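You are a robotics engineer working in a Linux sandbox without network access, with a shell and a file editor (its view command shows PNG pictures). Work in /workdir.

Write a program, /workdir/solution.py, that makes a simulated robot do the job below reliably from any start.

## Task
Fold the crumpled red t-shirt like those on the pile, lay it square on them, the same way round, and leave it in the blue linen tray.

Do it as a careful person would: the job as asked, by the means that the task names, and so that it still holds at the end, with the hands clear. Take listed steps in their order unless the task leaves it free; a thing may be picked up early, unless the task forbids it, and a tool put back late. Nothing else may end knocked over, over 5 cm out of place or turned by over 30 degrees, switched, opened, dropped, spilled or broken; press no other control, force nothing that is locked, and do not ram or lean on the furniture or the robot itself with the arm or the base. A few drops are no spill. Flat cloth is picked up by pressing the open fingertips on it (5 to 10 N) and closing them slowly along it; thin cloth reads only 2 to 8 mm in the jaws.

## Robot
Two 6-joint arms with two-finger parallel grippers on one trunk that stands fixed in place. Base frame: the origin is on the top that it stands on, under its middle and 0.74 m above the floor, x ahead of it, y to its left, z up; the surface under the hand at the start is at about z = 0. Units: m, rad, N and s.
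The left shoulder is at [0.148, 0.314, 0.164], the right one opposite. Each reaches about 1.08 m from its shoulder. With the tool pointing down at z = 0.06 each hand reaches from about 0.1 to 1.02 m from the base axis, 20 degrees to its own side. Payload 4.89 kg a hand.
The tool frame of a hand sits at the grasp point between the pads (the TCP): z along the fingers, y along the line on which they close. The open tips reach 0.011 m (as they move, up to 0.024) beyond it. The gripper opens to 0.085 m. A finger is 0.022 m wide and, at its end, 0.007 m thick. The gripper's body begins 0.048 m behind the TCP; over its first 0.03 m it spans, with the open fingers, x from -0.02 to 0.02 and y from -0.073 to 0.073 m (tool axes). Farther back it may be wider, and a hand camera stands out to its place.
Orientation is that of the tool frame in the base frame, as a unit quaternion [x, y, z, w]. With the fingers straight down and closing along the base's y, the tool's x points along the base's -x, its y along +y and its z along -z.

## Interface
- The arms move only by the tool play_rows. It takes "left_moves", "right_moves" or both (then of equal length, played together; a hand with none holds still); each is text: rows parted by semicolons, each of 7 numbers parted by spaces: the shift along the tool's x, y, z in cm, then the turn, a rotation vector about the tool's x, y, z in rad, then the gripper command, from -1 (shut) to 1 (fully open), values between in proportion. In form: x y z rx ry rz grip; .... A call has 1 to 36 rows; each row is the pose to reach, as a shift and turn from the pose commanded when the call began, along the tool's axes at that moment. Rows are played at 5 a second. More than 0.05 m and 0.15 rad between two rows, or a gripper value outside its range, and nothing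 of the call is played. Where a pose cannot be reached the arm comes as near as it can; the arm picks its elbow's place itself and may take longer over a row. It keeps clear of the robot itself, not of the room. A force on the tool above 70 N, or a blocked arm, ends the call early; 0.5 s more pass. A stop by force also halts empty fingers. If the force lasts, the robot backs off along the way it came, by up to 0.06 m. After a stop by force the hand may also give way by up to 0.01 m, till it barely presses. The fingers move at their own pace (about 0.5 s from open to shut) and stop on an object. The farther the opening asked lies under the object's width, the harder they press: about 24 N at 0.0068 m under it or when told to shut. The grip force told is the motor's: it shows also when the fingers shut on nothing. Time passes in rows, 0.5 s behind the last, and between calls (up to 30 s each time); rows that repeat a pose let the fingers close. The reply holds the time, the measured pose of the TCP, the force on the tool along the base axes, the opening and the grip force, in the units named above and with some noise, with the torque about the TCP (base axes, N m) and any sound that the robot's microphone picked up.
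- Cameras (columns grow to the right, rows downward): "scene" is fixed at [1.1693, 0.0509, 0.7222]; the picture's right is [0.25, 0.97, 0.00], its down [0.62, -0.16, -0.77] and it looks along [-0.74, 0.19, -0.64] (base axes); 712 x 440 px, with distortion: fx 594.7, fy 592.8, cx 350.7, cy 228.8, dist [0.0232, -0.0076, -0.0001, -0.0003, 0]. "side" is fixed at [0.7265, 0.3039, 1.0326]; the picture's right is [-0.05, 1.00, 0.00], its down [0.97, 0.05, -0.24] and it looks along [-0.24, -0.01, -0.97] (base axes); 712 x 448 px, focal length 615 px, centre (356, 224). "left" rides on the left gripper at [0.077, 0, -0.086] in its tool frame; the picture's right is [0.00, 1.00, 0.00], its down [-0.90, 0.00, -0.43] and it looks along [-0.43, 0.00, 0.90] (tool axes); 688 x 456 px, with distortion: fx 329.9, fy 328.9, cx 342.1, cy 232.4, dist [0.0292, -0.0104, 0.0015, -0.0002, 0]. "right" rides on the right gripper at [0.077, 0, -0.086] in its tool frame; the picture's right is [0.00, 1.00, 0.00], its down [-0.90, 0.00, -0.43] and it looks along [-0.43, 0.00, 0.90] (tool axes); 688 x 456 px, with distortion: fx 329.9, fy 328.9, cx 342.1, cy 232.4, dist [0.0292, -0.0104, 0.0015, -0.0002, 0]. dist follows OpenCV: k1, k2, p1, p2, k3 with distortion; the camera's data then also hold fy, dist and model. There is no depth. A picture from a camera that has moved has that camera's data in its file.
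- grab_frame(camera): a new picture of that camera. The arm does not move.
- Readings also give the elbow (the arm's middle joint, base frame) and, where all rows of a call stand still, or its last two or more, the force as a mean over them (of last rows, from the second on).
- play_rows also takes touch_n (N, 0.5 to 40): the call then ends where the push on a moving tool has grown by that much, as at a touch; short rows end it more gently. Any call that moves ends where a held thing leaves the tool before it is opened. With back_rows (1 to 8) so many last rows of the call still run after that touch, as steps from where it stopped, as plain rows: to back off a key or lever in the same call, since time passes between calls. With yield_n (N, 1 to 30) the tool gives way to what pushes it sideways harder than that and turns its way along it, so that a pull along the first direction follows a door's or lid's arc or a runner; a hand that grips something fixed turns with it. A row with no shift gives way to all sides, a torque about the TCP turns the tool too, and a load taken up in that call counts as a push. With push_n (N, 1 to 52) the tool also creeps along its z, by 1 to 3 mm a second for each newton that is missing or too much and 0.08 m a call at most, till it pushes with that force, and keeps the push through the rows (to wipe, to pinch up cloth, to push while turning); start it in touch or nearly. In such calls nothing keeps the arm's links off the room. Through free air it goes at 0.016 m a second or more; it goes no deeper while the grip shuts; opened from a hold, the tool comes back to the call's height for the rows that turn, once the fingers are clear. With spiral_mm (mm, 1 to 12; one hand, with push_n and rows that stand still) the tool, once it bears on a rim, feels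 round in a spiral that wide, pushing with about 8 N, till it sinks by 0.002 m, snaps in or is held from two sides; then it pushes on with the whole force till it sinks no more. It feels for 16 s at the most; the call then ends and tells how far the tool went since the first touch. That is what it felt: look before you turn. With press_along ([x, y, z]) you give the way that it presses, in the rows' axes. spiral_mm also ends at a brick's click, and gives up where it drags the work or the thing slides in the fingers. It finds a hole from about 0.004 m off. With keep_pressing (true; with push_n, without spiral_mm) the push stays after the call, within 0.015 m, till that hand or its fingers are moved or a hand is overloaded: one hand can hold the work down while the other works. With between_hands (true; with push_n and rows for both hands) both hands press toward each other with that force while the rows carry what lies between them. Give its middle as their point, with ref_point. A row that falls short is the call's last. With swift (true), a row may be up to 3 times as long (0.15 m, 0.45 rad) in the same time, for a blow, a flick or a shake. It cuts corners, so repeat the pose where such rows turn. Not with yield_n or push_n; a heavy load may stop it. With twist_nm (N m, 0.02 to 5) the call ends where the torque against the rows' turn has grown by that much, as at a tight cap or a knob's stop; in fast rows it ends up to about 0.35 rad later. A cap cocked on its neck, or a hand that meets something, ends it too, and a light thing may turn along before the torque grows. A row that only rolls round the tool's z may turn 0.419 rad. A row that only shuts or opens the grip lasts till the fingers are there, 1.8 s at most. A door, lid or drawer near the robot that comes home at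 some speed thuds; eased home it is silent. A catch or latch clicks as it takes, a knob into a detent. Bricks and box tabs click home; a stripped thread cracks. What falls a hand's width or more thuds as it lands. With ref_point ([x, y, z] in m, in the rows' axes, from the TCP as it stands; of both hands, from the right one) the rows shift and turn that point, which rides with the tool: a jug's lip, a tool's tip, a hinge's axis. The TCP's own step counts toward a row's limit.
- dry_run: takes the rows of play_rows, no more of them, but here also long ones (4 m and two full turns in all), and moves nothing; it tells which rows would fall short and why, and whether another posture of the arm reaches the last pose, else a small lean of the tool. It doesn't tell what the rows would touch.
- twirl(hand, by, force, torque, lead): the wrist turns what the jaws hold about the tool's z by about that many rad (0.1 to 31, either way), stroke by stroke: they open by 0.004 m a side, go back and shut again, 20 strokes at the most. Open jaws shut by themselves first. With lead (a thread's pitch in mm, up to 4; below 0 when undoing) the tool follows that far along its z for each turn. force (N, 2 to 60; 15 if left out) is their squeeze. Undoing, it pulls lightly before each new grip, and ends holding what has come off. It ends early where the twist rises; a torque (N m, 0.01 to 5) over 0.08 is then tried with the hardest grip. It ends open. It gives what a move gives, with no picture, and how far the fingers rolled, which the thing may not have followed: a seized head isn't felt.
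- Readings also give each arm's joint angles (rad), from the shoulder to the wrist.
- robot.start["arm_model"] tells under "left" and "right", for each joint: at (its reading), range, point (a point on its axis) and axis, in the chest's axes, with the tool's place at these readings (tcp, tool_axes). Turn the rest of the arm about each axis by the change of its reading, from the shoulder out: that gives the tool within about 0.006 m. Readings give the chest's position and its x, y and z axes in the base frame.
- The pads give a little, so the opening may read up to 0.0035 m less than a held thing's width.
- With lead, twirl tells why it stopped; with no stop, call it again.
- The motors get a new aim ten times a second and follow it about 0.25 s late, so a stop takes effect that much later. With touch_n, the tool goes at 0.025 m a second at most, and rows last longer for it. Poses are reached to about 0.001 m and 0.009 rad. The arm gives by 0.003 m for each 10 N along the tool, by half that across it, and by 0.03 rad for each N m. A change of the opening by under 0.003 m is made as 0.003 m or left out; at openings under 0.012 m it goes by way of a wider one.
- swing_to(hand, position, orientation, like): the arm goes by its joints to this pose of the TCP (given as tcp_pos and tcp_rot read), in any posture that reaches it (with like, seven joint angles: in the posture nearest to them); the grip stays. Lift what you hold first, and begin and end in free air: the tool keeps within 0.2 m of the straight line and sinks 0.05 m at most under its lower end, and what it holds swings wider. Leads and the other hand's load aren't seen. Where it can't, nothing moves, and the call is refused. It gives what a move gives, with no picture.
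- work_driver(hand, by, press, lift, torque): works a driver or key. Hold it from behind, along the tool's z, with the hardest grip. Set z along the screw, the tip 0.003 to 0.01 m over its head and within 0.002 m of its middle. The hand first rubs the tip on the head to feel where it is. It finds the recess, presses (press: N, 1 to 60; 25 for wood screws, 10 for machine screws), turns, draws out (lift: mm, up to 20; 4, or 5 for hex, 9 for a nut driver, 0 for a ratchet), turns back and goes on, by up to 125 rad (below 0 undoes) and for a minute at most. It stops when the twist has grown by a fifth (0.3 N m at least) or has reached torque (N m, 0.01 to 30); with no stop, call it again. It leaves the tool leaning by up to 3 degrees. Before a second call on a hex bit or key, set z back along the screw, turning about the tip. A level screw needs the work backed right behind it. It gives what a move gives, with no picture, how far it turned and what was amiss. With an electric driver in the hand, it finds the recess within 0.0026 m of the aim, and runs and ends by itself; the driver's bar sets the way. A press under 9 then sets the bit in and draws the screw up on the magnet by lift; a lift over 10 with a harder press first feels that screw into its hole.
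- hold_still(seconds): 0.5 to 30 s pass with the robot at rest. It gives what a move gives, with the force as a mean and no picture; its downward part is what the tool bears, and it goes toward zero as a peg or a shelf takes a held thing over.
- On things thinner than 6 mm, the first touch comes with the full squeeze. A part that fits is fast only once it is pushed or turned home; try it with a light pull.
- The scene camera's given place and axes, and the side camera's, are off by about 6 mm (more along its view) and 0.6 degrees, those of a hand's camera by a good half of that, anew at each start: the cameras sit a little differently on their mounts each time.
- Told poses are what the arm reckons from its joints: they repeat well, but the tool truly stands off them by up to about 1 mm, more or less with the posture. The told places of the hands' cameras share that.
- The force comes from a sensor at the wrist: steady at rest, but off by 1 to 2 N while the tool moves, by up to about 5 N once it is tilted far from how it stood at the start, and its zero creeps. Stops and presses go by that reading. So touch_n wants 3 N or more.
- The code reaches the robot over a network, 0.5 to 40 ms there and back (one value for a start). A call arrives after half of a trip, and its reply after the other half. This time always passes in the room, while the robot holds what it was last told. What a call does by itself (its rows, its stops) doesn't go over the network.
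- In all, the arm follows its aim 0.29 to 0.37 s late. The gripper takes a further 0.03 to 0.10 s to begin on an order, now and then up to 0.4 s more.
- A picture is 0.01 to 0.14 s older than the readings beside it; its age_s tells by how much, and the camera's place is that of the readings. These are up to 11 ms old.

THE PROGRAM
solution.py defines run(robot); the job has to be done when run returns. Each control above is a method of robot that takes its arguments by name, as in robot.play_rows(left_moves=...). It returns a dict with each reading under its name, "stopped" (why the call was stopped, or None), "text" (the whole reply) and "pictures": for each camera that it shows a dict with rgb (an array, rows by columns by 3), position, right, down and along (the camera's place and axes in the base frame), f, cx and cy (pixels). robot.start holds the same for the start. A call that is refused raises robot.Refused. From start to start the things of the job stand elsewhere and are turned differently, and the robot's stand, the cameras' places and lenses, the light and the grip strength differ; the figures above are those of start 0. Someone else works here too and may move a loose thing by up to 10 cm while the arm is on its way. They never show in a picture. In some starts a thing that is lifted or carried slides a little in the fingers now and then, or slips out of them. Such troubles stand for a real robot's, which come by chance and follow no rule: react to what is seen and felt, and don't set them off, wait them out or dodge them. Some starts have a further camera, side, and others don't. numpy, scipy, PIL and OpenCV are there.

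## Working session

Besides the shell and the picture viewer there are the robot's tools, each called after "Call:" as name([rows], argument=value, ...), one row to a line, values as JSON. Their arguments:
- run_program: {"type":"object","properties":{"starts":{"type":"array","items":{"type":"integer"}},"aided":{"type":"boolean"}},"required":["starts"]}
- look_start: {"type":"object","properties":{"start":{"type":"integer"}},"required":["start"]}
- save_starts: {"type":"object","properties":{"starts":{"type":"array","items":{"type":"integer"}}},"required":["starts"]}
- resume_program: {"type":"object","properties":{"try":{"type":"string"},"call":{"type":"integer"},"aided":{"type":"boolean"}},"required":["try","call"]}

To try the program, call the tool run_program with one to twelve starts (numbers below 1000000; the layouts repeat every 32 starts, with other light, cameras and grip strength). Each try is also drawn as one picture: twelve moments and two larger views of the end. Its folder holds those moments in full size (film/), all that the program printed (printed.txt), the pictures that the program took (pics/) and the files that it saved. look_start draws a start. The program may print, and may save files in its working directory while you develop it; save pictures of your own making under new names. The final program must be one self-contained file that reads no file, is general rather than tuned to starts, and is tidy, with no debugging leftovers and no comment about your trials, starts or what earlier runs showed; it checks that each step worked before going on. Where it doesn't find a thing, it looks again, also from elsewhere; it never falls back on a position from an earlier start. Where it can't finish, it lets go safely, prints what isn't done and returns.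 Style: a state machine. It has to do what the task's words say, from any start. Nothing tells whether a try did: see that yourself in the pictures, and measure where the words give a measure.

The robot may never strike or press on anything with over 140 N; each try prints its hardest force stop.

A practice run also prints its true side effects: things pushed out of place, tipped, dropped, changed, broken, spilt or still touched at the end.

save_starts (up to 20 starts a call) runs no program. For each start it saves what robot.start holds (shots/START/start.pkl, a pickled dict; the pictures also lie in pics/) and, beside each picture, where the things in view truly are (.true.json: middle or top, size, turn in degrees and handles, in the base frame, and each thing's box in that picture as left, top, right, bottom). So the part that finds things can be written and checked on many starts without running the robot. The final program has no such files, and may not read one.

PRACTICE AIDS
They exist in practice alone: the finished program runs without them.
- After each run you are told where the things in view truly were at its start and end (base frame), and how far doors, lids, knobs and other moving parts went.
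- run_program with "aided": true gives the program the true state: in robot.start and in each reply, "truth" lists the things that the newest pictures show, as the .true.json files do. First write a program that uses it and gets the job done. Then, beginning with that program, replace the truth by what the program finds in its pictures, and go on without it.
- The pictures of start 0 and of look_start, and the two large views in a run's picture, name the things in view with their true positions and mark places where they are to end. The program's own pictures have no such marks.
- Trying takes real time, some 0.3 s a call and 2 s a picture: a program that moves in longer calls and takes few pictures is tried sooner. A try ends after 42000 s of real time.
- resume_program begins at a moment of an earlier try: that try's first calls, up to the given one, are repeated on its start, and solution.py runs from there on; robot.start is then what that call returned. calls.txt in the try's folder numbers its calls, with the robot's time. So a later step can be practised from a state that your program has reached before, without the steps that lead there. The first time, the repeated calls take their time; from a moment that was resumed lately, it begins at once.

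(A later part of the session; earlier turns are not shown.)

View /workdir/view/o.jpg

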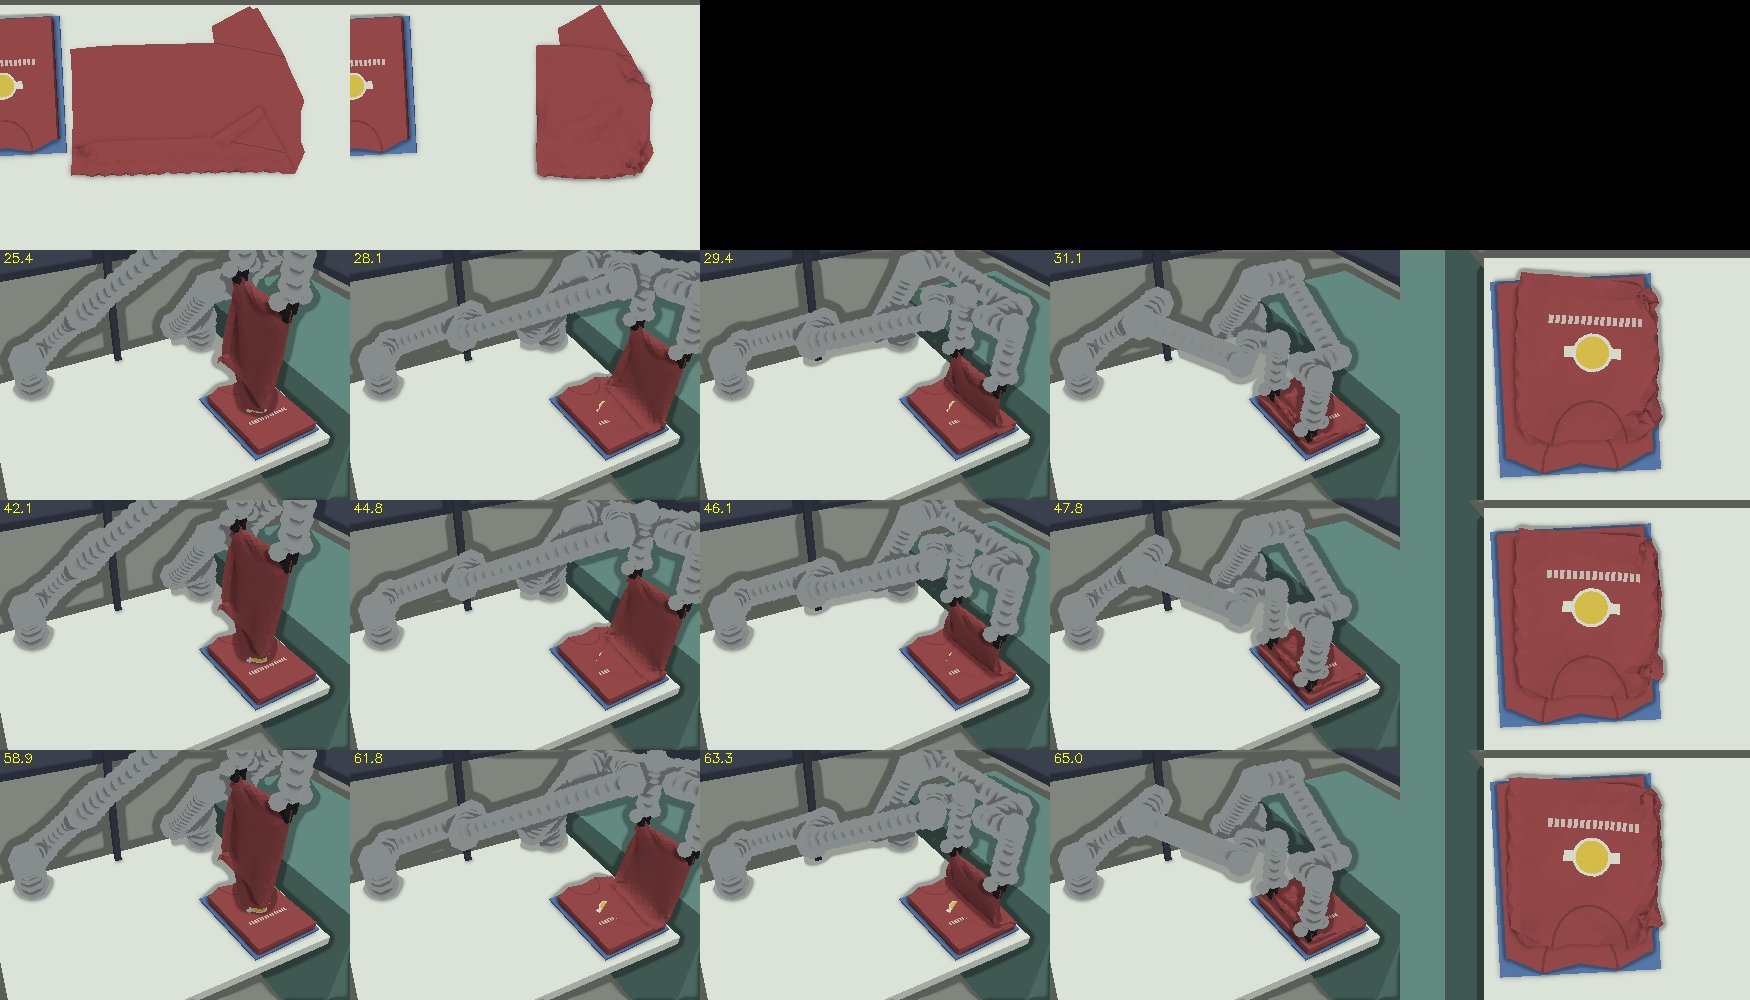

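```bash
cd /workdir; ls; ls sim exp tools runs; wc -l sim/*.py exp/*.py tools/*.py
```

```text
exp
pics
runs
shots
sim
solution.py
start0
tools
view
exp:
base.py
e1.py
e2.py
e3.py

runs:
003_start18
004_start13
004_start18
004_start8
005_start0
005_start1
005_start12
005_start13
005_start17
005_start18
005_start2
005_start25
005_start26
005_start3
005_start7
005_start8

sim:
cloth.py
heaps
jit.py
t1.py
t2.py
t3.py
t4.py
t5.py
world.py

tools:
geo.py
lastpic.sh
mock.py
mont.py
o3.py
ov2.py
overview.py
  191 sim/cloth.py
  164 sim/jit.py
   13 sim/t1.py
   17 sim/t2.py
   23 sim/t3.py
   28 sim/t4.py
   32 sim/t5.py
  187 sim/world.py
  120 exp/base.py
   18 exp/e1.py
   32 exp/e2.py
   59 exp/e3.py
   34 tools/geo.py
   31 tools/mock.py
    9 tools/mont.py
    9 tools/o3.py
   13 tools/ov2.py
   23 tools/overview.py
 1003 total
```

```bash
cd /workdir; cat exp/base.py
```

```text
import time, math, pickle, os
import numpy as np, cv2
from scipy.spatial.transform import Rotation as Rot, Slerp
H=('left','right'); PI=math.pi
BASE={'left':np.array([0.06,0.42,0.164]),'right':np.array([0.06,-0.42,0.164])}
def down(yaw=0.0, lean=0.0, lean_dir=0.0):
    R=Rot.from_euler('z',yaw)*Rot.from_quat([0,1,0,0])
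    ax=np.array([math.sin(lean_dir),-math.cos(lean_dir),0.0])
    return Rot.from_rotvec(ax*lean)*R
def arm(h,p,R):
    """spheres of the arm, stretch left, joint angles"""
    M=R.as_matrix(); z=M[:,2]; p=np.array(p,float); B=BASE[h]; W=p-0.242*z-B; r=max(math.hypot(W[0],W[1]),0.134)
    sg=1 if h=='right' else -1
    a=math.atan2(W[1],W[0])-sg*math.asin(0.1333/r)
    n=np.array([-math.sin(a),math.cos(a),0]); f=np.array([math.cos(a),math.sin(a),0]); up=np.array([0,0,1.])
    a5=np.cross(z,n); s5=np.linalg.norm(a5); a5/=s5+1e-9
    J=W-0.0997*a5-sg*0.1333*n; d=np.linalg.norm(J); dd=min(max(d,0.05),0.817)
    q3=math.acos(np.clip((dd*dd-0.425**2-0.3922**2)/(2*0.425*0.3922),-1,1))
    q2=math.atan2(J@f,J[2])-math.atan2(0.3922*math.sin(q3),0.425+0.3922*math.cos(q3))
    E=0.425*(math.sin(q2)*f+math.cos(q2)*up); o=sg*n
    q6=math.atan2(M[:,1]@a5,-M[:,0]@a5)*(1 if h=='right' else -1)
    segs=[(-0.1*up,0.02*up,0.075),(0*up,0.15*o,0.07),(0.138*o,E+0.138*o,0.06),(E+0.14*o,E-0.01*o,0.065),(E,J,0.048),(J-0.02*o,J+0.13*o,0.048),
          (J+0.133*o-0.02*a5,W,0.045),(W-0.02*z,W+0.15*z,0.046)]
    S=[np.c_[np.linspace(A,C,max(2,int(np.linalg.norm(C-A)/0.035)+1))+B,np.full(max(2,int(np.linalg.norm(C-A)/0.035)+1),rad)] for A,C,rad in segs]
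    G=np.array([[0,0,-0.07,0.035],[0,0.045,-0.05,0.028],[0,-0.045,-0.05,0.028],[0,0.025,0,0.018],[0,-0.025,0,0.018],[0.077,0,-0.09,0.03]])
    S.append(np.c_[G[:,:3]@M.T+p,G[:,3]])
    return np.vstack(S),0.817-d,dict(q1=sg*a,q2=q2,q3=q3,s5=s5,q6=q6,r=r)
def slack(h,p,R): return arm(h,p,R)[1]
def apart(A,B): return float((np.linalg.norm(A[:,None,:3]-B[None,:,:3],axis=2)-A[:,None,3]-B[None,:,3]).min())
def reachable(h,p,yaw=0.0,lean_dir=None,margin=0.03,lean0=0.0):
    d=np.array(p)-BASE[h]
    if lean_dir is None: lean_dir=math.atan2(d[1],d[0])
    best=None
    for lean in np.arange(lean0,2.0,0.04):
        R=down(yaw,lean,lean_dir); s=slack(h,p,R)
        if s>margin: return R
        if best is None or s>best[0]: best=(s,R)
    return best[1]
def tip(g): return float(np.interp(g,[-1,-0.5,0,0.5,1],[0.024,0.0235,0.021,0.017,0.011]))
class Clash(Exception): pass
class Bot:
    def __init__(s,robot):
        s.r=robot; s.last=s.seen=robot.start; s.t0=time.time(); s.n=0
        s.grip={h:(1.0 if robot.start[h+'_finger_gap']>0.07 else 0.0 if robot.start[h+'_finger_gap']>0.02 else -1.0) for h in H}
        s.yaw={h:0.0 for h in H}; s.sync()
    def sync(s):
        s.p={h:np.array(s.last[h+'_tcp_pos'],float) for h in H}
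        s.R={h:Rot.from_quat(s.last[h+'_tcp_rot']) for h in H}
    def log(s,tag,o):
        s.n+=1; s.seen=o
        m=f"[{s.n} {tag}] {time.time()-s.t0:.0f}s"
        if 'clock' in o:
            m+=f" t={o['clock']}"+(f" STOP {o['stopped'][:90]}" if o['stopped'] else '')
            for h in H: m+=f" | {h[0]} {np.round(o[h+'_tcp_pos'],3).tolist()} F {o.get(h+'_mean force',o[h+'_force'])} g {o[h+'_finger_gap']}"
            for l in o['text'].split('\n'):
                if 'reach' in l or 'sound' in l or 'heard' in l: m+='\n      ! '+l[:200]
        for t in o.get('truth',[]) or []:
            if t['name']=='red staff t-shirt' and 'neck' in t: m+=f"\n      open {t['lies_open']} neck {t['neck']} corners {t['own_corners']} top {t['top_z']}"; s.T=t
        print(m,flush=True)
    def play(s,paths,tag='',**kw):
        a={}; n=len(next(iter(paths.values())))
        c=min(apart(*[arm(h,*(paths[h][k][:2] if h in paths else (s.p[h],s.R[h])))[0] for h in H]) for k in range(n))
        if c<0.0: raise Clash(f'{tag}: arms {c:.3f} apart')
        for h,rows in paths.items():
            L=[]
            for p,R,g in rows:
                d=s.R[h].inv().apply(p-s.p[h])*100; w=(s.R[h].inv()*R).as_rotvec()
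                L.append(' '.join(f'{v:.4f}' for v in [*d,*w,g]))
            a[h+'_moves']='; '.join(L)
        o=s.r.play_rows(**a,**kw); s.last=o; s.log(tag,o)
        for h,rows in paths.items(): s.grip[h]=rows[-1][2]
        s.sync()
        if o['stopped'] and 'limit' in o['stopped']: raise Clash(o['stopped'])
        return o
    def look(s,*cams):
        out={}
        for c in cams:
            o=s.r.grab_frame(camera=c); out.update(o['pictures'])
        s.log('look '+' '.join(cams),o)
        return out
    def go(s,tag,*legs,**kw):
        """each leg: dict with hand -> position or (position, R); v = step a row; g = grip at its end; n = least rows"""
        hs=[h for h in H if any(h in l for l in legs)]
        cur={h:(s.p[h],s.R[h],s.grip[h]) for h in hs}; P={h:[] for h in hs}; swift=False
        for l in legs:
            to={}; v=l.get('v',0.1); swift|=v>0.049
            for h in hs:
                t=l.get(h)
                if t is None: to[h]=cur[h]; continue
                g=l.get('g',cur[h][2]); g=g[h] if isinstance(g,dict) else g
                to[h]=(np.array(t[0],float),t[1],g) if isinstance(t,tuple) else (np.array(t,float),reachable(h,t,s.yaw[h],l.get('dir')),g)
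            n=max([l.get('n',1)]+[max(math.ceil(np.linalg.norm(to[h][0]-cur[h][0])/v),math.ceil((cur[h][1].inv()*to[h][1]).magnitude()/(0.33 if v>0.049 else 0.14))) for h in hs])
            for h in hs:
                sl=Slerp([0,1],Rot.concatenate([cur[h][1],to[h][1]]))
                P[h]+=[(cur[h][0]+(to[h][0]-cur[h][0])*k/n,sl(k/n),cur[h][2]+(to[h][2]-cur[h][2])*k/n) for k in range(1,n+1)]
            cur=to
        if swift: kw['swift']=True
        for i in range(0,len(P[hs[0]]),36):
            o=s.play({h:r[i:i+36] for h,r in P.items()},tag,**kw)
            if o['stopped']: print('   stopped:',o['stopped'])
        return o
    def pinch(s,g=0.0,z=0.0215,hover=0.12,n=4,**pts):
        at=lambda zz:{h:[p[0],p[1],zz] for h,p in pts.items()}
        s.go('down',dict(at(hover),g=g),dict(at(z+0.025),v=0.06),dict(at(z+0.003),v=0.012))
        R={h:s.R[h] for h in pts}
        o=s.go('pinch',dict({h:([p[0],p[1],z-0.001],R[h]) for h,p in pts.items()},v=0.004),dict({h:([p[0],p[1],z+0.002],R[h]) for h,p in pts.items()},g=-1,n=n,v=0.01),dict({h:([p[0],p[1],z+0.003],R[h]) for h,p in pts.items()},v=0.01))
        return o
    def release(s,*hs,g=0.0,up=0.12):
        return s.go('release',dict({h:(s.p[h]+[0,0,0.002],s.R[h]) for h in hs},g=g,v=0.01),dict({h:(s.p[h]+[0,0,0.004],s.R[h]) for h in hs},n=2,v=0.01),dict({h:(s.p[h]+[0,0,up],s.R[h]) for h in hs},v=0.06))
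def aim(target,cam_pos):
    al=np.array(target,float)-cam_pos; al/=np.linalg.norm(al)
    rt=np.cross(al,[0,0,1.0]); rt/=np.linalg.norm(rt); dn=np.cross(al,rt)
    C=np.array([[0,1,0],[-0.9027,0,-0.4303],[-0.4303,0,0.9027]]).T
    R=Rot.from_matrix(np.stack([rt,dn,al],1)@C.T)
    return np.array(cam_pos)-R.apply([0.077,0,-0.086]),R
def shirt(o): return [t for t in o['truth'] if t['name']=='red staff t-shirt'][0]
def variant(robot,table):
    c=np.array(shirt(robot.start)['centre'])[:2]
    return min(table,key=lambda s:np.linalg.norm(c-CENTRES[s]))
CENTRES = {0: [0.56, 0.015], 1: [0.572, 0.05], 2: [0.632, 0.009], 3: [0.699, 0.075], 4: [0.259, -0.034], 5: [0.663, 0.045], 6: [0.648, 0.033], 7: [0.637, 0.125], 8: [0.631, 0.158], 9: [0.268, 0.051], 10: [0.614, 0.038], 11: [0.701, 0.014], 12: [0.684, 0.105], 13: [0.668, 0.123], 14: [0.684, -0.061], 15: [0.63, 0.102], 16: [0.688, 0.089], 17: [0.651, 0.098], 18: [0.618, 0.13], 19: [0.637, -0.035], 20: [0.65, -0.008], 21: [0.656, -0.059], 22: [0.64, -0.015], 23: [0.235, -0.057], 24: [0.668, -0.021], 25: [0.58, 0.138], 26: [0.675, 0.138], 27: [0.591, 0.036], 28: [0.266, -0.008], 29: [0.27, -0.107], 30: [0.652, 0.042], 31: [0.637, 0.103]}
```

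```bash
cd /workdir; cat sim/world.py; cat sim/t5.py
```

```text
"""Stand-in for the robot and the room, on the quick cloth model."""
import sys, os, json, pickle, math, glob, time, numpy as np, cv2
from scipy.spatial.transform import Rotation as Rot, Slerp
import cloth as C
from cloth import X,V,W,PIN,PT,NOC,UV,tri,K,BOX,CNT,CYL,FH
ns={}; exec(open('/workdir/exp/base.py').read(),ns); arm,apart,tipf=ns['arm'],ns['apart'],ns['tip']
H=('left','right'); CAM=np.array([[0,1,0],[-0.9027,0,-0.4303],[-0.4303,0,0.9027]]).T
RED=(150,72,74)
def texture(front):
    t=np.zeros((700,760,3),np.uint8); t[:]=RED; P=lambda x,y:(int(380+x*1000),int(y*1000))
    if front:
        cv2.rectangle(t,P(-.055,.478),P(.055,.498),(215,220,205),-1); cv2.circle(t,P(0,.488),38,(215,220,205),-1); cv2.circle(t,P(0,.488),32,(215,190,75),-1)
        for x in np.arange(-.092,.09,.0125): cv2.rectangle(t,P(x,.417),P(x+.007,.433),(200,190,180),-1)
        cv2.ellipse(t,P(0,.675),(73,90),0,180,360,(125,60,62),3)
    for s in(-1,1): cv2.line(t,P(s*.242,.412),P(s*.2,.618),(115,62,64),2)
    return t
TEX=[texture(0),texture(1)]
def boxtris(c,ax,h,n=1):
    out=[]; g=np.linspace(-1,1,n+1)
    for a in range(3):
        b,d=(a+1)%3,(a+2)%3
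        for s in(-1,1):
            p=lambda i,j:c+ax[a]*h[a]*s+ax[b]*h[b]*g[i]+ax[d]*h[d]*g[j]
            for i in range(n):
                for j in range(n): out+=[[p(i,j),p(i+1,j),p(i+1,j+1)],[p(i,j),p(i+1,j+1),p(i,j+1)]]
    return np.array(out)
def axes(a): return np.array([[math.cos(a),math.sin(a),0],[-math.sin(a),math.cos(a),0],[0,0,1]])
class World:
    class Refused(Exception): pass
    def __init__(s,st,out=None,slip=0.0):
        s.rg=rg=np.random.default_rng(st); s.st=st; s.out=out; s.slip=slip; s.notes=[]; s.frames=[]; s.t=0.0; s.npic=0; s.asleep=0
        base=pickle.load(open(f'/workdir/shots/{st%32}/start.pkl','rb'))
        th=sum([json.load(open(g))['things'] for g in glob.glob(f'/workdir/shots/{st%32}/pics/*.true.json')],[])
        p=max([x for x in th if x['name']=='folded staff t-shirt'],key=lambda x:x['centre'][2]); heap=[x for x in th if x['name']=='red staff t-shirt'][0]['centre']
        s.pile=np.array(p['centre'][:2]+[0.]); s.pa=axes(math.radians(p['yaw']-90)); A=s.ta=axes(-math.pi/4 if p['yaw']<70 else 0.)
        u,w,_=A@s.pile; far=u+rg.uniform(0.215,0.27); far=max(far,0.79) if p['yaw']>70 else far; left=w+rg.uniform(0.18,0.2)
        s.boxes=[(A[0]*(far-0.465)+A[1]*(left-0.59)+[0,0,-0.02],A,np.array([0.465,0.59,0.02]),(222,230,220),14),(s.pile+[0,0,0.0045],s.pa,np.array([0.195,0.16,0.0045]),(85,120,170),3),
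                 (s.pile+s.pa[0]*0.015+[0,0,0.025],s.pa,np.array([0.171,0.143,0.018]),RED,3),(np.array([0,0,-0.84]),np.eye(3),np.array([3,3,0.1]),(130,135,128),16),
                 (A[0]*(far-0.55)+A[1]*(left+0.41)+[0,0,-0.3],A,np.array([0.6,0.35,0.4]),(100,140,130),8)]
        for k,(c,ax,h,_,_) in enumerate(s.boxes): BOX[k,0,:3]=c; BOX[k,1:3,:3]=ax[:2]; BOX[k,3,:3]=h
        CNT[3]=len(s.boxes); CYL[:3]=[[0.06,0.42,0.24,0.075],[0.06,-0.42,0.24,0.075],[0,0,0.3,0.035]]
        T=[boxtris(c,ax,h,n) for c,ax,h,_,n in s.boxes]; s.col=np.vstack([np.tile(b[3],(len(t),1)) for b,t in zip(s.boxes,T)]); s.static=np.vstack(T)
        o=np.array([[-.143,.303],[.143,.303],[.143,.64],[.073,.675],[0,.66],[-.073,.675],[-.143,.64]]); s.puv=np.array([[[0,.45],o[k],o[(k+1)%7]] for k in range(7)])
        s.ptri=s.pile+(0.489-s.puv[...,1:])*s.pa[0]+s.puv[...,:1]*s.pa[1]+[0,0,0.0435]
        s.cams={k:{a:b for a,b in v.items() if a!='rgb'}|{'shape':v['rgb'].shape[:2]} for k,v in base['pictures'].items()}
        s.err={k:(rg.normal(0,0.002 if k in H else 0.0035,3),Rot.from_rotvec(rg.normal(0,0.0035 if k in H else 0.006,3))) for k in s.cams}
        s.gain=rg.uniform(0.7,1.1)*rg.uniform(0.94,1.06,3)
        s.p={h:np.array(base[h+'_tcp_pos'],float) for h in H}; s.R={h:Rot.from_quat(base[h+'_tcp_rot']) for h in H}
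        s.gap={h:0.085 for h in H}; s.g={h:1.0 for h in H}; s.hold={h:None for h in H}; s.F={h:np.zeros(3) for h in H}; s.base=base
        s.crumple(heap); s.start=dict(base,**s.reply(None)); s.start['pictures']={c:s.picture(c) for c in s.cams}
    def crumple(s,at):
        f=f'/workdir/sim/heaps/{s.st}.npy'; rg=s.rg; PIN[:]=-1; W[:]=1; NOC[:]=0; V[:]=0; C.XR[:]=9
        if os.path.exists(f): X[:]=np.load(f); return
        rg=np.random.default_rng(s.st+999); a=rg.uniform(0,6.28); q=(UV-[0,0.34])@axes(a)[:2,:2]; n=CNT[3]; keep=BOX[0].copy(); BOX[0,3,:2]=5; CNT[3]=1; cy=CYL.copy(); CYL[:]=9
        X[:,0]=0.5+0.03*np.sin(q[:,0]*14+a); X[:,1]=q[:,0]*0.95; X[:,2]=q[:,1]+0.5; i=np.argmin(np.linalg.norm(q-[rg.uniform(-.15,.15),rg.uniform(.1,.3)],axis=1)); PIN[i]=2; W[i]=0; PT[i]=X[i]
        d=C.PAR[2]; C.PAR[2]=5
        for k in range(120): K['step'](10)
        for k in range(400):
            PT[i,2]-=0.004; PT[i,:2]+=0.002*np.array([math.cos(k*0.06+a),math.sin(k*0.05)]); K['step'](10)
            if PT[i,2]<0.13: break
        PIN[:]=-1; W[:]=1
        for k in range(100): K['step'](10)
        X[:,:2]+=np.array(at[:2])-(X[:,:2].min(0)+X[:,:2].max(0))/2; C.PAR[2]=d; CNT[3]=n; BOX[0]=keep; CYL[:]=cy; V[:]=0
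        for k in range(60): K['step'](10)
        os.makedirs('/workdir/sim/heaps',exist_ok=True); np.save(f,X)
    def note(s,m):
        if not s.notes or s.notes[-1][1][:14]!=m[:14]: s.notes.append((round(s.t,1),m))
    def render(s,pos,M,f,cx,cy,shape,own=None):
        h,w=shape; parts=[X[tri,:3],s.ptri,s.static]; col=[np.tile(RED,(len(tri)+7,1)),s.col]
        ang=np.linspace(0,2*math.pi,9); ring=np.cos(ang)[:,None]*M[:,0]+np.sin(ang)[:,None]*M[:,1]
        for k in (H if own!='none' else ()):
            S=arm(k,s.p[k],s.R[k])[0][:-3]; S=S[:-9] if own==k else S
            T=np.array([[[q[:3],q[:3]+ring[j]*q[3],q[:3]+ring[j+1]*q[3]] for j in range(8)] for q in S]).reshape(-1,3,3); parts.append(T); col.append(np.tile((150,155,155),(len(T),1)))
            A=s.R[k].as_matrix().T; tp=tipf(s.gap[k]/0.0425-1)
            for sg in(-1,1):
                for c,hh in(([0,sg*(s.gap[k]/2+0.0035),tp-0.019],[0.011,0.0035,0.019]),([0,sg*(s.gap[k]/2+0.012),tp-0.045],[0.012,0.009,0.02])):
                    parts.append(boxtris(s.p[k]+np.array(c)@A,A,hh)); col.append(np.tile((35,36,36),(12,1)))
        parts.append(boxtris(np.array([-0.03,0,0.4]),np.eye(3),[0.015,0.015,0.4],3)); col.append(np.tile((60,65,80),(108,1)))
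        T=np.vstack(parts); col=np.vstack(col).astype('f4'); q=(T-pos)@M; z=np.where(q[...,2]>0.012,1/np.maximum(q[...,2],1e-6),-1); n=len(T)
        C.RT[:n,:,0]=np.clip(q[...,0]*z*f+cx,-1e5,1e5); C.RT[:n,:,1]=np.clip(q[...,1]*z*f+cy,-1e5,1e5); C.RT[:n,:,2]=z; C.ZB[:]=0; C.ID[:]=n-1; K['raster'](n,w,h)
        I=C.ID[:h,:w]; B=C.BA[:h,:w,:3]; N=np.cross(T[:,1]-T[:,0],T[:,2]-T[:,0]); N/=np.linalg.norm(N,axis=1)[:,None]+1e-12; face=(N*(pos-T[:,0])).sum(1)>0; N[~face]*=-1
        im=col[I]; m=I<len(tri)+7; uv=(np.vstack([UV[tri],s.puv])[I[m]]*B[m][...,None]).sum(1); face[len(tri):]=True
        r,c=np.clip((uv[:,1]*1000).astype(int),0,699),np.clip((uv[:,0]*1000+380).astype(int),0,759)
        im[m]=np.where(face[I[m]][:,None],TEX[1][r,c],TEX[0][r,c]); im*=(0.68+0.32*N@[0.2,0.15,0.97])[I][...,None]
        d=1/np.maximum(C.ZB[:h,:w],0.2); im*=(1-np.clip((d-cv2.GaussianBlur(d,(0,0),3))*40,0,0.3))[...,None]
        return im
    def picture(s,c):
        k=dict(s.cams[c]); shape=k.pop('shape')
        if c in H: M=s.R[c].as_matrix()@CAM; pos=s.p[c]+s.R[c].apply([0.077,0,-0.086])
        else: M=np.array([k['right'],k['down'],k['along']]).T; pos=np.array(k['position'])
        k.update(position=pos.tolist(),right=M[:,0].tolist(),down=M[:,1].tolist(),along=M[:,2].tolist(),fy=k['f'],dist=[0.]*5)
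        e,r=s.err[c]; im=s.render(pos+M@e,M@r.as_matrix(),k['f'],k['cx'],k['cy'],shape,c)
        k['rgb']=np.clip(cv2.GaussianBlur(im*s.gain,(0,0),0.7)+s.rg.normal(0,2,im.shape),0,255).astype(np.uint8); return k
    def film(s,tag=''):
        if s.out is None: return
        t=np.array([0.45,0.08,0.15]); pos=t+s.ta[0]*1.1+s.ta[1]*-0.55+[0,0,1.0]; al=(t-pos)/np.linalg.norm(t-pos); rt=np.cross(al,[0,0,1]); rt/=np.linalg.norm(rt)
        im=s.render(pos,np.stack([rt,np.cross(al,rt),al],1),400,175,135,(250,350)).clip(0,255).astype(np.uint8)
        cv2.putText(im,f'{s.t:.1f} {tag}',(3,12),0,0.42,(255,255,0),1); s.frames.append(im)
    def top(s,c=None,f=560):
        c=np.array([0.45,0.08,0]) if c is None else c
        im=s.render(c+[0,0,1.6],np.array([[0,-1,0],[-1,0,0],[0,0,-1.]]).T,f,175,125,(250,350),'none').clip(0,255).astype(np.uint8)
        return im
    def grab_frame(s,camera):
        if camera not in s.cams: raise s.Refused('no such camera')
        s.npic+=1; return {'pictures':{camera:s.picture(camera)},'stopped':None}
    def reply(s,stop,text=''):
        o={'stopped':stop,'text':text,'clock':round(s.t,1),'pictures':{}}
        for h in H:
            o[h+'_tcp_pos']=s.p[h].round(4).tolist(); o[h+'_tcp_rot']=s.R[h].as_quat().round(4).tolist(); o[h+'_force']=(s.F[h]+s.rg.normal(0,0.4,3)).round(1).tolist(); o[h+'_finger_gap']=round(s.gap[h],4)
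        return o
    def ground(s,p):
        for c,ax,h,_,_ in s.boxes[2::-1]:
            if (np.abs(ax[:2]@(p-c))<h[:2]).all(): return c[2]+h[2]
        return -0.74
    def drop(s,h):
        m=PIN==H.index(h); PIN[m]=-1; W[m]=1; s.hold[h]=None; s.free=s.t
    def tick(s,ms=20):
        s.t+=ms/1000; lost=False
        for k,h in enumerate(H):
            want=(s.g[h]+1)*0.0425; old=s.gap[h]; s.gap[h]=float(np.clip(want,old-0.17*ms/1000,old+0.17*ms/1000)); tp=tipf(s.gap[h]/0.0425-1); M=s.R[h].as_matrix()
            if s.hold[h] is None and s.gap[h]<old-1e-5 and want<0.004 and old>0.012:
                q=(X[:,:3]-s.p[h])@M; m=np.flatnonzero((np.abs(q[:,0])<0.017)&(np.abs(q[:,1])<old/2+0.006)&(q[:,2]>-0.03)&(q[:,2]<tp+0.009)&(PIN<0))
                if len(m):
                    a=q[m].copy(); b=a.copy(); b[:,1]*=0.08; b[:,2]=np.minimum(a[:,2]+0.024-tp,0.024)-np.clip(old/2-np.abs(a[:,1]),0,1)*0.9-0.002
                    s.hold[h]=(m,a,b,old); PIN[m]=k; W[m]=0
            if s.hold[h] is not None:
                m,a,b,g0=s.hold[h]; s.gap[h]=max(s.gap[h],0.003)
                if s.gap[h]>old+1e-5 and s.gap[h]>0.012: s.drop(h)
                elif np.linalg.norm(s.F[h])>25 and s.p[h][2]>0.1 or (s.p[h][2]>0.15 and s.rg.random()<s.slip*ms/1000): s.drop(h); lost=True; s.note(f'slip {h} {np.linalg.norm(s.F[h]):.0f} N')
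                else:
                    f=min(1,(g0-s.gap[h])/(g0-0.003)); PT[m,:3]=(a+(b-a)*f)@M.T+s.p[h]; PT[m,2]=np.maximum(PT[m,2],s.ground(s.p[h])+0.002)
        P=X[PIN>=0,:3]; NOC[:]=0
        if len(P): NOC[:]=np.linalg.norm(X[:,None,:3]-P[None],axis=2).min(1)<0.012
        moving=len(P) and np.abs(PT[PIN>=0]-X[PIN>=0]).max()>2e-5
        s.asleep=0 if moving or np.sort(np.abs(V).max(1))[-8]>0.012 or getattr(s,'free',0)>s.t-0.3 else s.asleep+1
        if s.asleep<10:
            FH[:]=0; K['step'](ms); s.busy=getattr(s,'busy',0)+ms/1000
            for k,h in enumerate(H): s.F[h]+=0.3*(-FH[k,:3]*(0.16/C.N)/C.DT/(ms/1000)*-1-s.F[h])
        return lost
    def check(s,h,p,R):
        S,sl,q=arm(h,p,R)
        if sl<0 or abs(q['q6'])>3.05 or q['q3']>2.86 or q['s5']<0.17 or q['r']<0.15: s.note(f"unreach {h} {np.round(p,2)} {sl:.3f} "+' '.join(f'{a}={b:.2f}' for a,b in q.items()))
        body=S[S[:,3]>0.029][8:]
        for i,(c,ax,hh,_,_) in enumerate(s.boxes):
            d=(np.linalg.norm(np.maximum(np.abs((body[:,:3]-c)@ax.T)-hh,0),axis=1)-body[:,3]).min()
            if d<0: s.note(f'HIT box{i} {h} {d:.3f} at {np.round(p,2)}')
        d=np.hypot(S[:,0]+0.1*S[:,2],S[:,1])-S[:,3]-0.03
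        if d.min()<0: s.note(f'HIT mast {h} {d.min():.3f}')
        t=p+R.apply([0,0,0.022])
        if t[2]<s.ground(t)-0.008: s.note(f'HIT tips {h} {t[2]-s.ground(t):.3f}')
        return S
    def hold_still(s,seconds):
        for k in range(int(seconds/0.02)): s.tick()
        return s.reply(None)
    def play_rows(s,left_moves=None,right_moves=None,swift=False,touch_n=None,**kw):
        path={}
        for h,m in zip(H,(left_moves,right_moves)):
            if not m: continue
            r=np.array([[float(x) for x in l.split()] for l in m.split(';')]); P=np.vstack([s.p[h],s.p[h]+s.R[h].apply(r[:,:3]/100)]); R=s.R[h]*Rot.from_rotvec(np.vstack([[0,0,0],r[:,3:6]])); f=3 if swift else 1
            if len(r)>36 or np.linalg.norm(np.diff(P,axis=0),axis=1).max()>0.05*f or (R[:-1].inv()*R[1:]).magnitude().max()>0.15*f or np.abs(r[:,6]).max()>1: raise s.Refused('rows')
            path[h]=(P,R,r[:,6]); n=len(r)
        for k in range(1,n+1):
            d=apart(*[s.check(h,*((path[h][0][k],path[h][1][k]) if h in path else (s.p[h],s.R[h]))) for h in H])
            if d<0: s.note(f'HIT arms {d:.3f}')
        dur=np.full(n,0.2)
        if touch_n: dur=np.maximum(dur,np.max([np.linalg.norm(np.diff(P,axis=0),axis=1) for P,_,_ in path.values()],0)/0.025)
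        ts=np.r_[0,np.cumsum(dur)]; sl={h:Slerp(ts,path[h][1]) for h in path}; end=ts[-1]; t=0; stop=None; F0={h:s.F[h].copy() for h in H}; kern=np.linspace(0.1,0.46,10)
        while t<end+0.5:
            t+=0.02; tt=np.clip(t-kern,0,end)
            for h,(P,R,g) in path.items():
                s.p[h]=np.array([np.interp(tt,ts,P[:,j]).mean() for j in range(3)]); s.R[h]=sl[h](tt.mean().clip(0,ts[-1]))
                s.g[h]=g[min(n-1,max(0,int(np.searchsorted(ts,min(max(t-0.08,0),end)))-1))]
            if s.tick() and not stop: stop='the held thing left the tool'; end=min(end,t)
            if touch_n and not stop and any(np.linalg.norm(s.F[h]-F0[h])>touch_n for h in path): stop='touch'; end=min(end,t)
            if s.out and s.t-getattr(s,'shot',-9)>getattr(s,'every',2.0): s.shot=s.t; s.film(getattr(s,'tag',''))
        return s.reply(stop)
    def verdict(s):
        q=(X[:,:3]-s.pile)@s.pa.T; lo,hi=q.min(0),q.max(0); e=np.r_[-0.186-lo[0],hi[0]-0.186,-0.143-lo[1],hi[1]-0.143]*100
        m=np.zeros((500,500),np.uint8)
        for t in (q[tri,:2]*500+250).round().astype('i4'): cv2.fillConvexPoly(m,t,1)
        fill=m.sum()/250000/np.prod((hi-lo)[:2]); neck=q[np.argmin(np.linalg.norm(UV-[0,0.66],axis=1))]
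        d=np.argmin(np.linalg.norm(UV[tri].mean(1)-[0,0.49],axis=1)); up=np.cross(q[tri[d,1]]-q[tri[d,0]],q[tri[d,2]]-q[tri[d,0]])[2]>0
        ok=np.abs(e).max()<2.5 and abs(e[0]+e[1])<2.5 and abs(e[2]+e[3])<2.5 and fill>0.87 and up and neck[0]<-0.14 and abs(neck[1])<0.03 and hi[2]<0.1
        return ok,f"edges(near far right left) {e.round(1)} fill {fill:.2f} neck {neck.round(3)} up {up} top {hi[2]:.3f}"
    def save(s,name,cols=5):
        f=s.frames+[np.zeros_like(s.frames[0])]*(-len(s.frames)%cols)
        cv2.imwrite(name,np.vstack([np.hstack(f[i:i+cols]) for i in range(0,len(f),cols)])[:,:,::-1],[1,85])
from world import *
w=World(22,out=1); w.every=99; b=ns['Bot'](w); b.log=lambda *a:None; down=ns['down']; ns['apart']=lambda a,b:1
X[:,0]=0.5+UV[:,0]; X[:,1]=0.2-UV[:,1]; X[:,2]=0.003; V[:]=0   # face down, collar at -y, side A (u<0) near
at=lambda u,v:X[np.argmin(np.linalg.norm(UV-[u,v],axis=1)),:3].astype(float)
P=lambda h,x,y,z,yaw=1.57:{h:([x,y,z],down(yaw if h=='left' else -yaw))}
def two(l,r,**k): return dict(P('left',*l),**P('right',*r),**k)
def take(pts,z=0.0215,**k):
    at=lambda zz,**k:dict({h:([p[0],p[1],zz],down(p[2])) for h,p in pts.items()},**k)
    b.go('p',at(0.1,g=0),at(z,v=0.04),at(z,n=2),at(z,g=-1),at(z+0.002,n=3))
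take(dict(left=(0.27,0.188,1.57),right=(0.16,-0.325,-1.57))); w.frames=[]
xf=0.357
legs=[two((xf-0.087*math.cos(a),0.188,0.025+0.04*math.sin(a)),(xf-0.197*math.cos(a),-0.325,0.025+0.11*math.sin(a)),v=0.045) for a in np.linspace(0,math.pi,9)[1:]]
legs[-1]=two((xf+0.065,0.188,0.03),(xf+0.175,-0.325,0.035),v=0.045)
b.go('f',*legs); b.release('left','right'); w.frames.append(w.top(np.array([0.5,-0.1,0])))
x0=np.percentile(X[:,0],1); print(x0,at(0,.3)); hb=at(.242,0); y0=0.188; y1=0.2-0.6
take(dict(right=(x0+0.012,0.188,-1.57),left=(hb[0]-0.012,0.188,1.57)))
b.go('h',*[two((hb[0]-0.012,(y0+y1)/2+(y0-y1)/2*math.cos(a),0.035+0.2*math.sin(a)),(x0+0.012,(y0+y1)/2+(y0-y1)/2*math.cos(a),0.035+0.2*math.sin(a)),v=0.08) for a in np.linspace(0,math.pi,9)[1:]])
b.release('left','right'); w.frames.append(w.top(np.array([0.5,-0.1,0])))
m=X[:,0]<x0+0.035; yf=X[m,1].max(); xx=X[m&(X[:,1]>yf-0.04),0].min(); print(yf,xx,yf-X[:,1].min()); S=X.copy(),V.copy(),dict(w.p),dict(w.R),dict(w.gap),dict(w.g); 
def M(c,a,z,**k):
    e=np.array([math.cos(a),math.sin(a),0]); return dict(left=(np.array([*c,z])+e*ww/2,down(a)),right=(np.array([*c,z])-e*ww/2,down(a+math.pi)),**k)
w.frames+=[w.frames[0]*0]*3
for pull,over in ((0.0,0.15),(0.012,0.15),(0.012,0.19)):
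    X[:],V[:]=S[:2]; w.p,w.R,w.gap,w.g=map(dict,S[2:]); b.last=w.reply(None); b.sync()
    take(dict(left=(xx+0.01,yf-0.016,1.57),right=(x0+0.01,y1+0.003,-1.57)),z=0.024); ww=np.linalg.norm(b.p['left']-b.p['right'])+pull; print(ww)
    c=(b.p['left']+b.p['right'])[:2]/2; p=w.pile; xm=p[0]+0.186-0.018-ww/2
    b.go('lift',M(c+[0.1,0],1.57,0.25,v=0.06),M(c+[0.2,0],1.57,0.58,v=0.07),M([xm,p[1]-0.1],0,0.58,v=0.06)); w.hold_still(1); w.film(); print(w.F)
    zt=0.043+0.02
    b.go('z',M([xm,p[1]-0.08],0,zt+0.49,v=0.03),M([xm,p[1]+over],0,zt+0.29,v=0.04),M([xm,p[1]+over],0,zt+0.27,v=0.04)); w.film()
    b.go('z',M([xm,p[1]+0.02],0,zt+0.18,v=0.04)); w.film(); b.go('z',M([xm,p[1]-0.121],0,zt+0.025,v=0.04)); w.film(); b.release('left','right'); w.hold_still(0.5)
    w.frames.append(w.top(p,800)); print(w.verdict())
w.save('/workdir/view/o.jpg',5)
```

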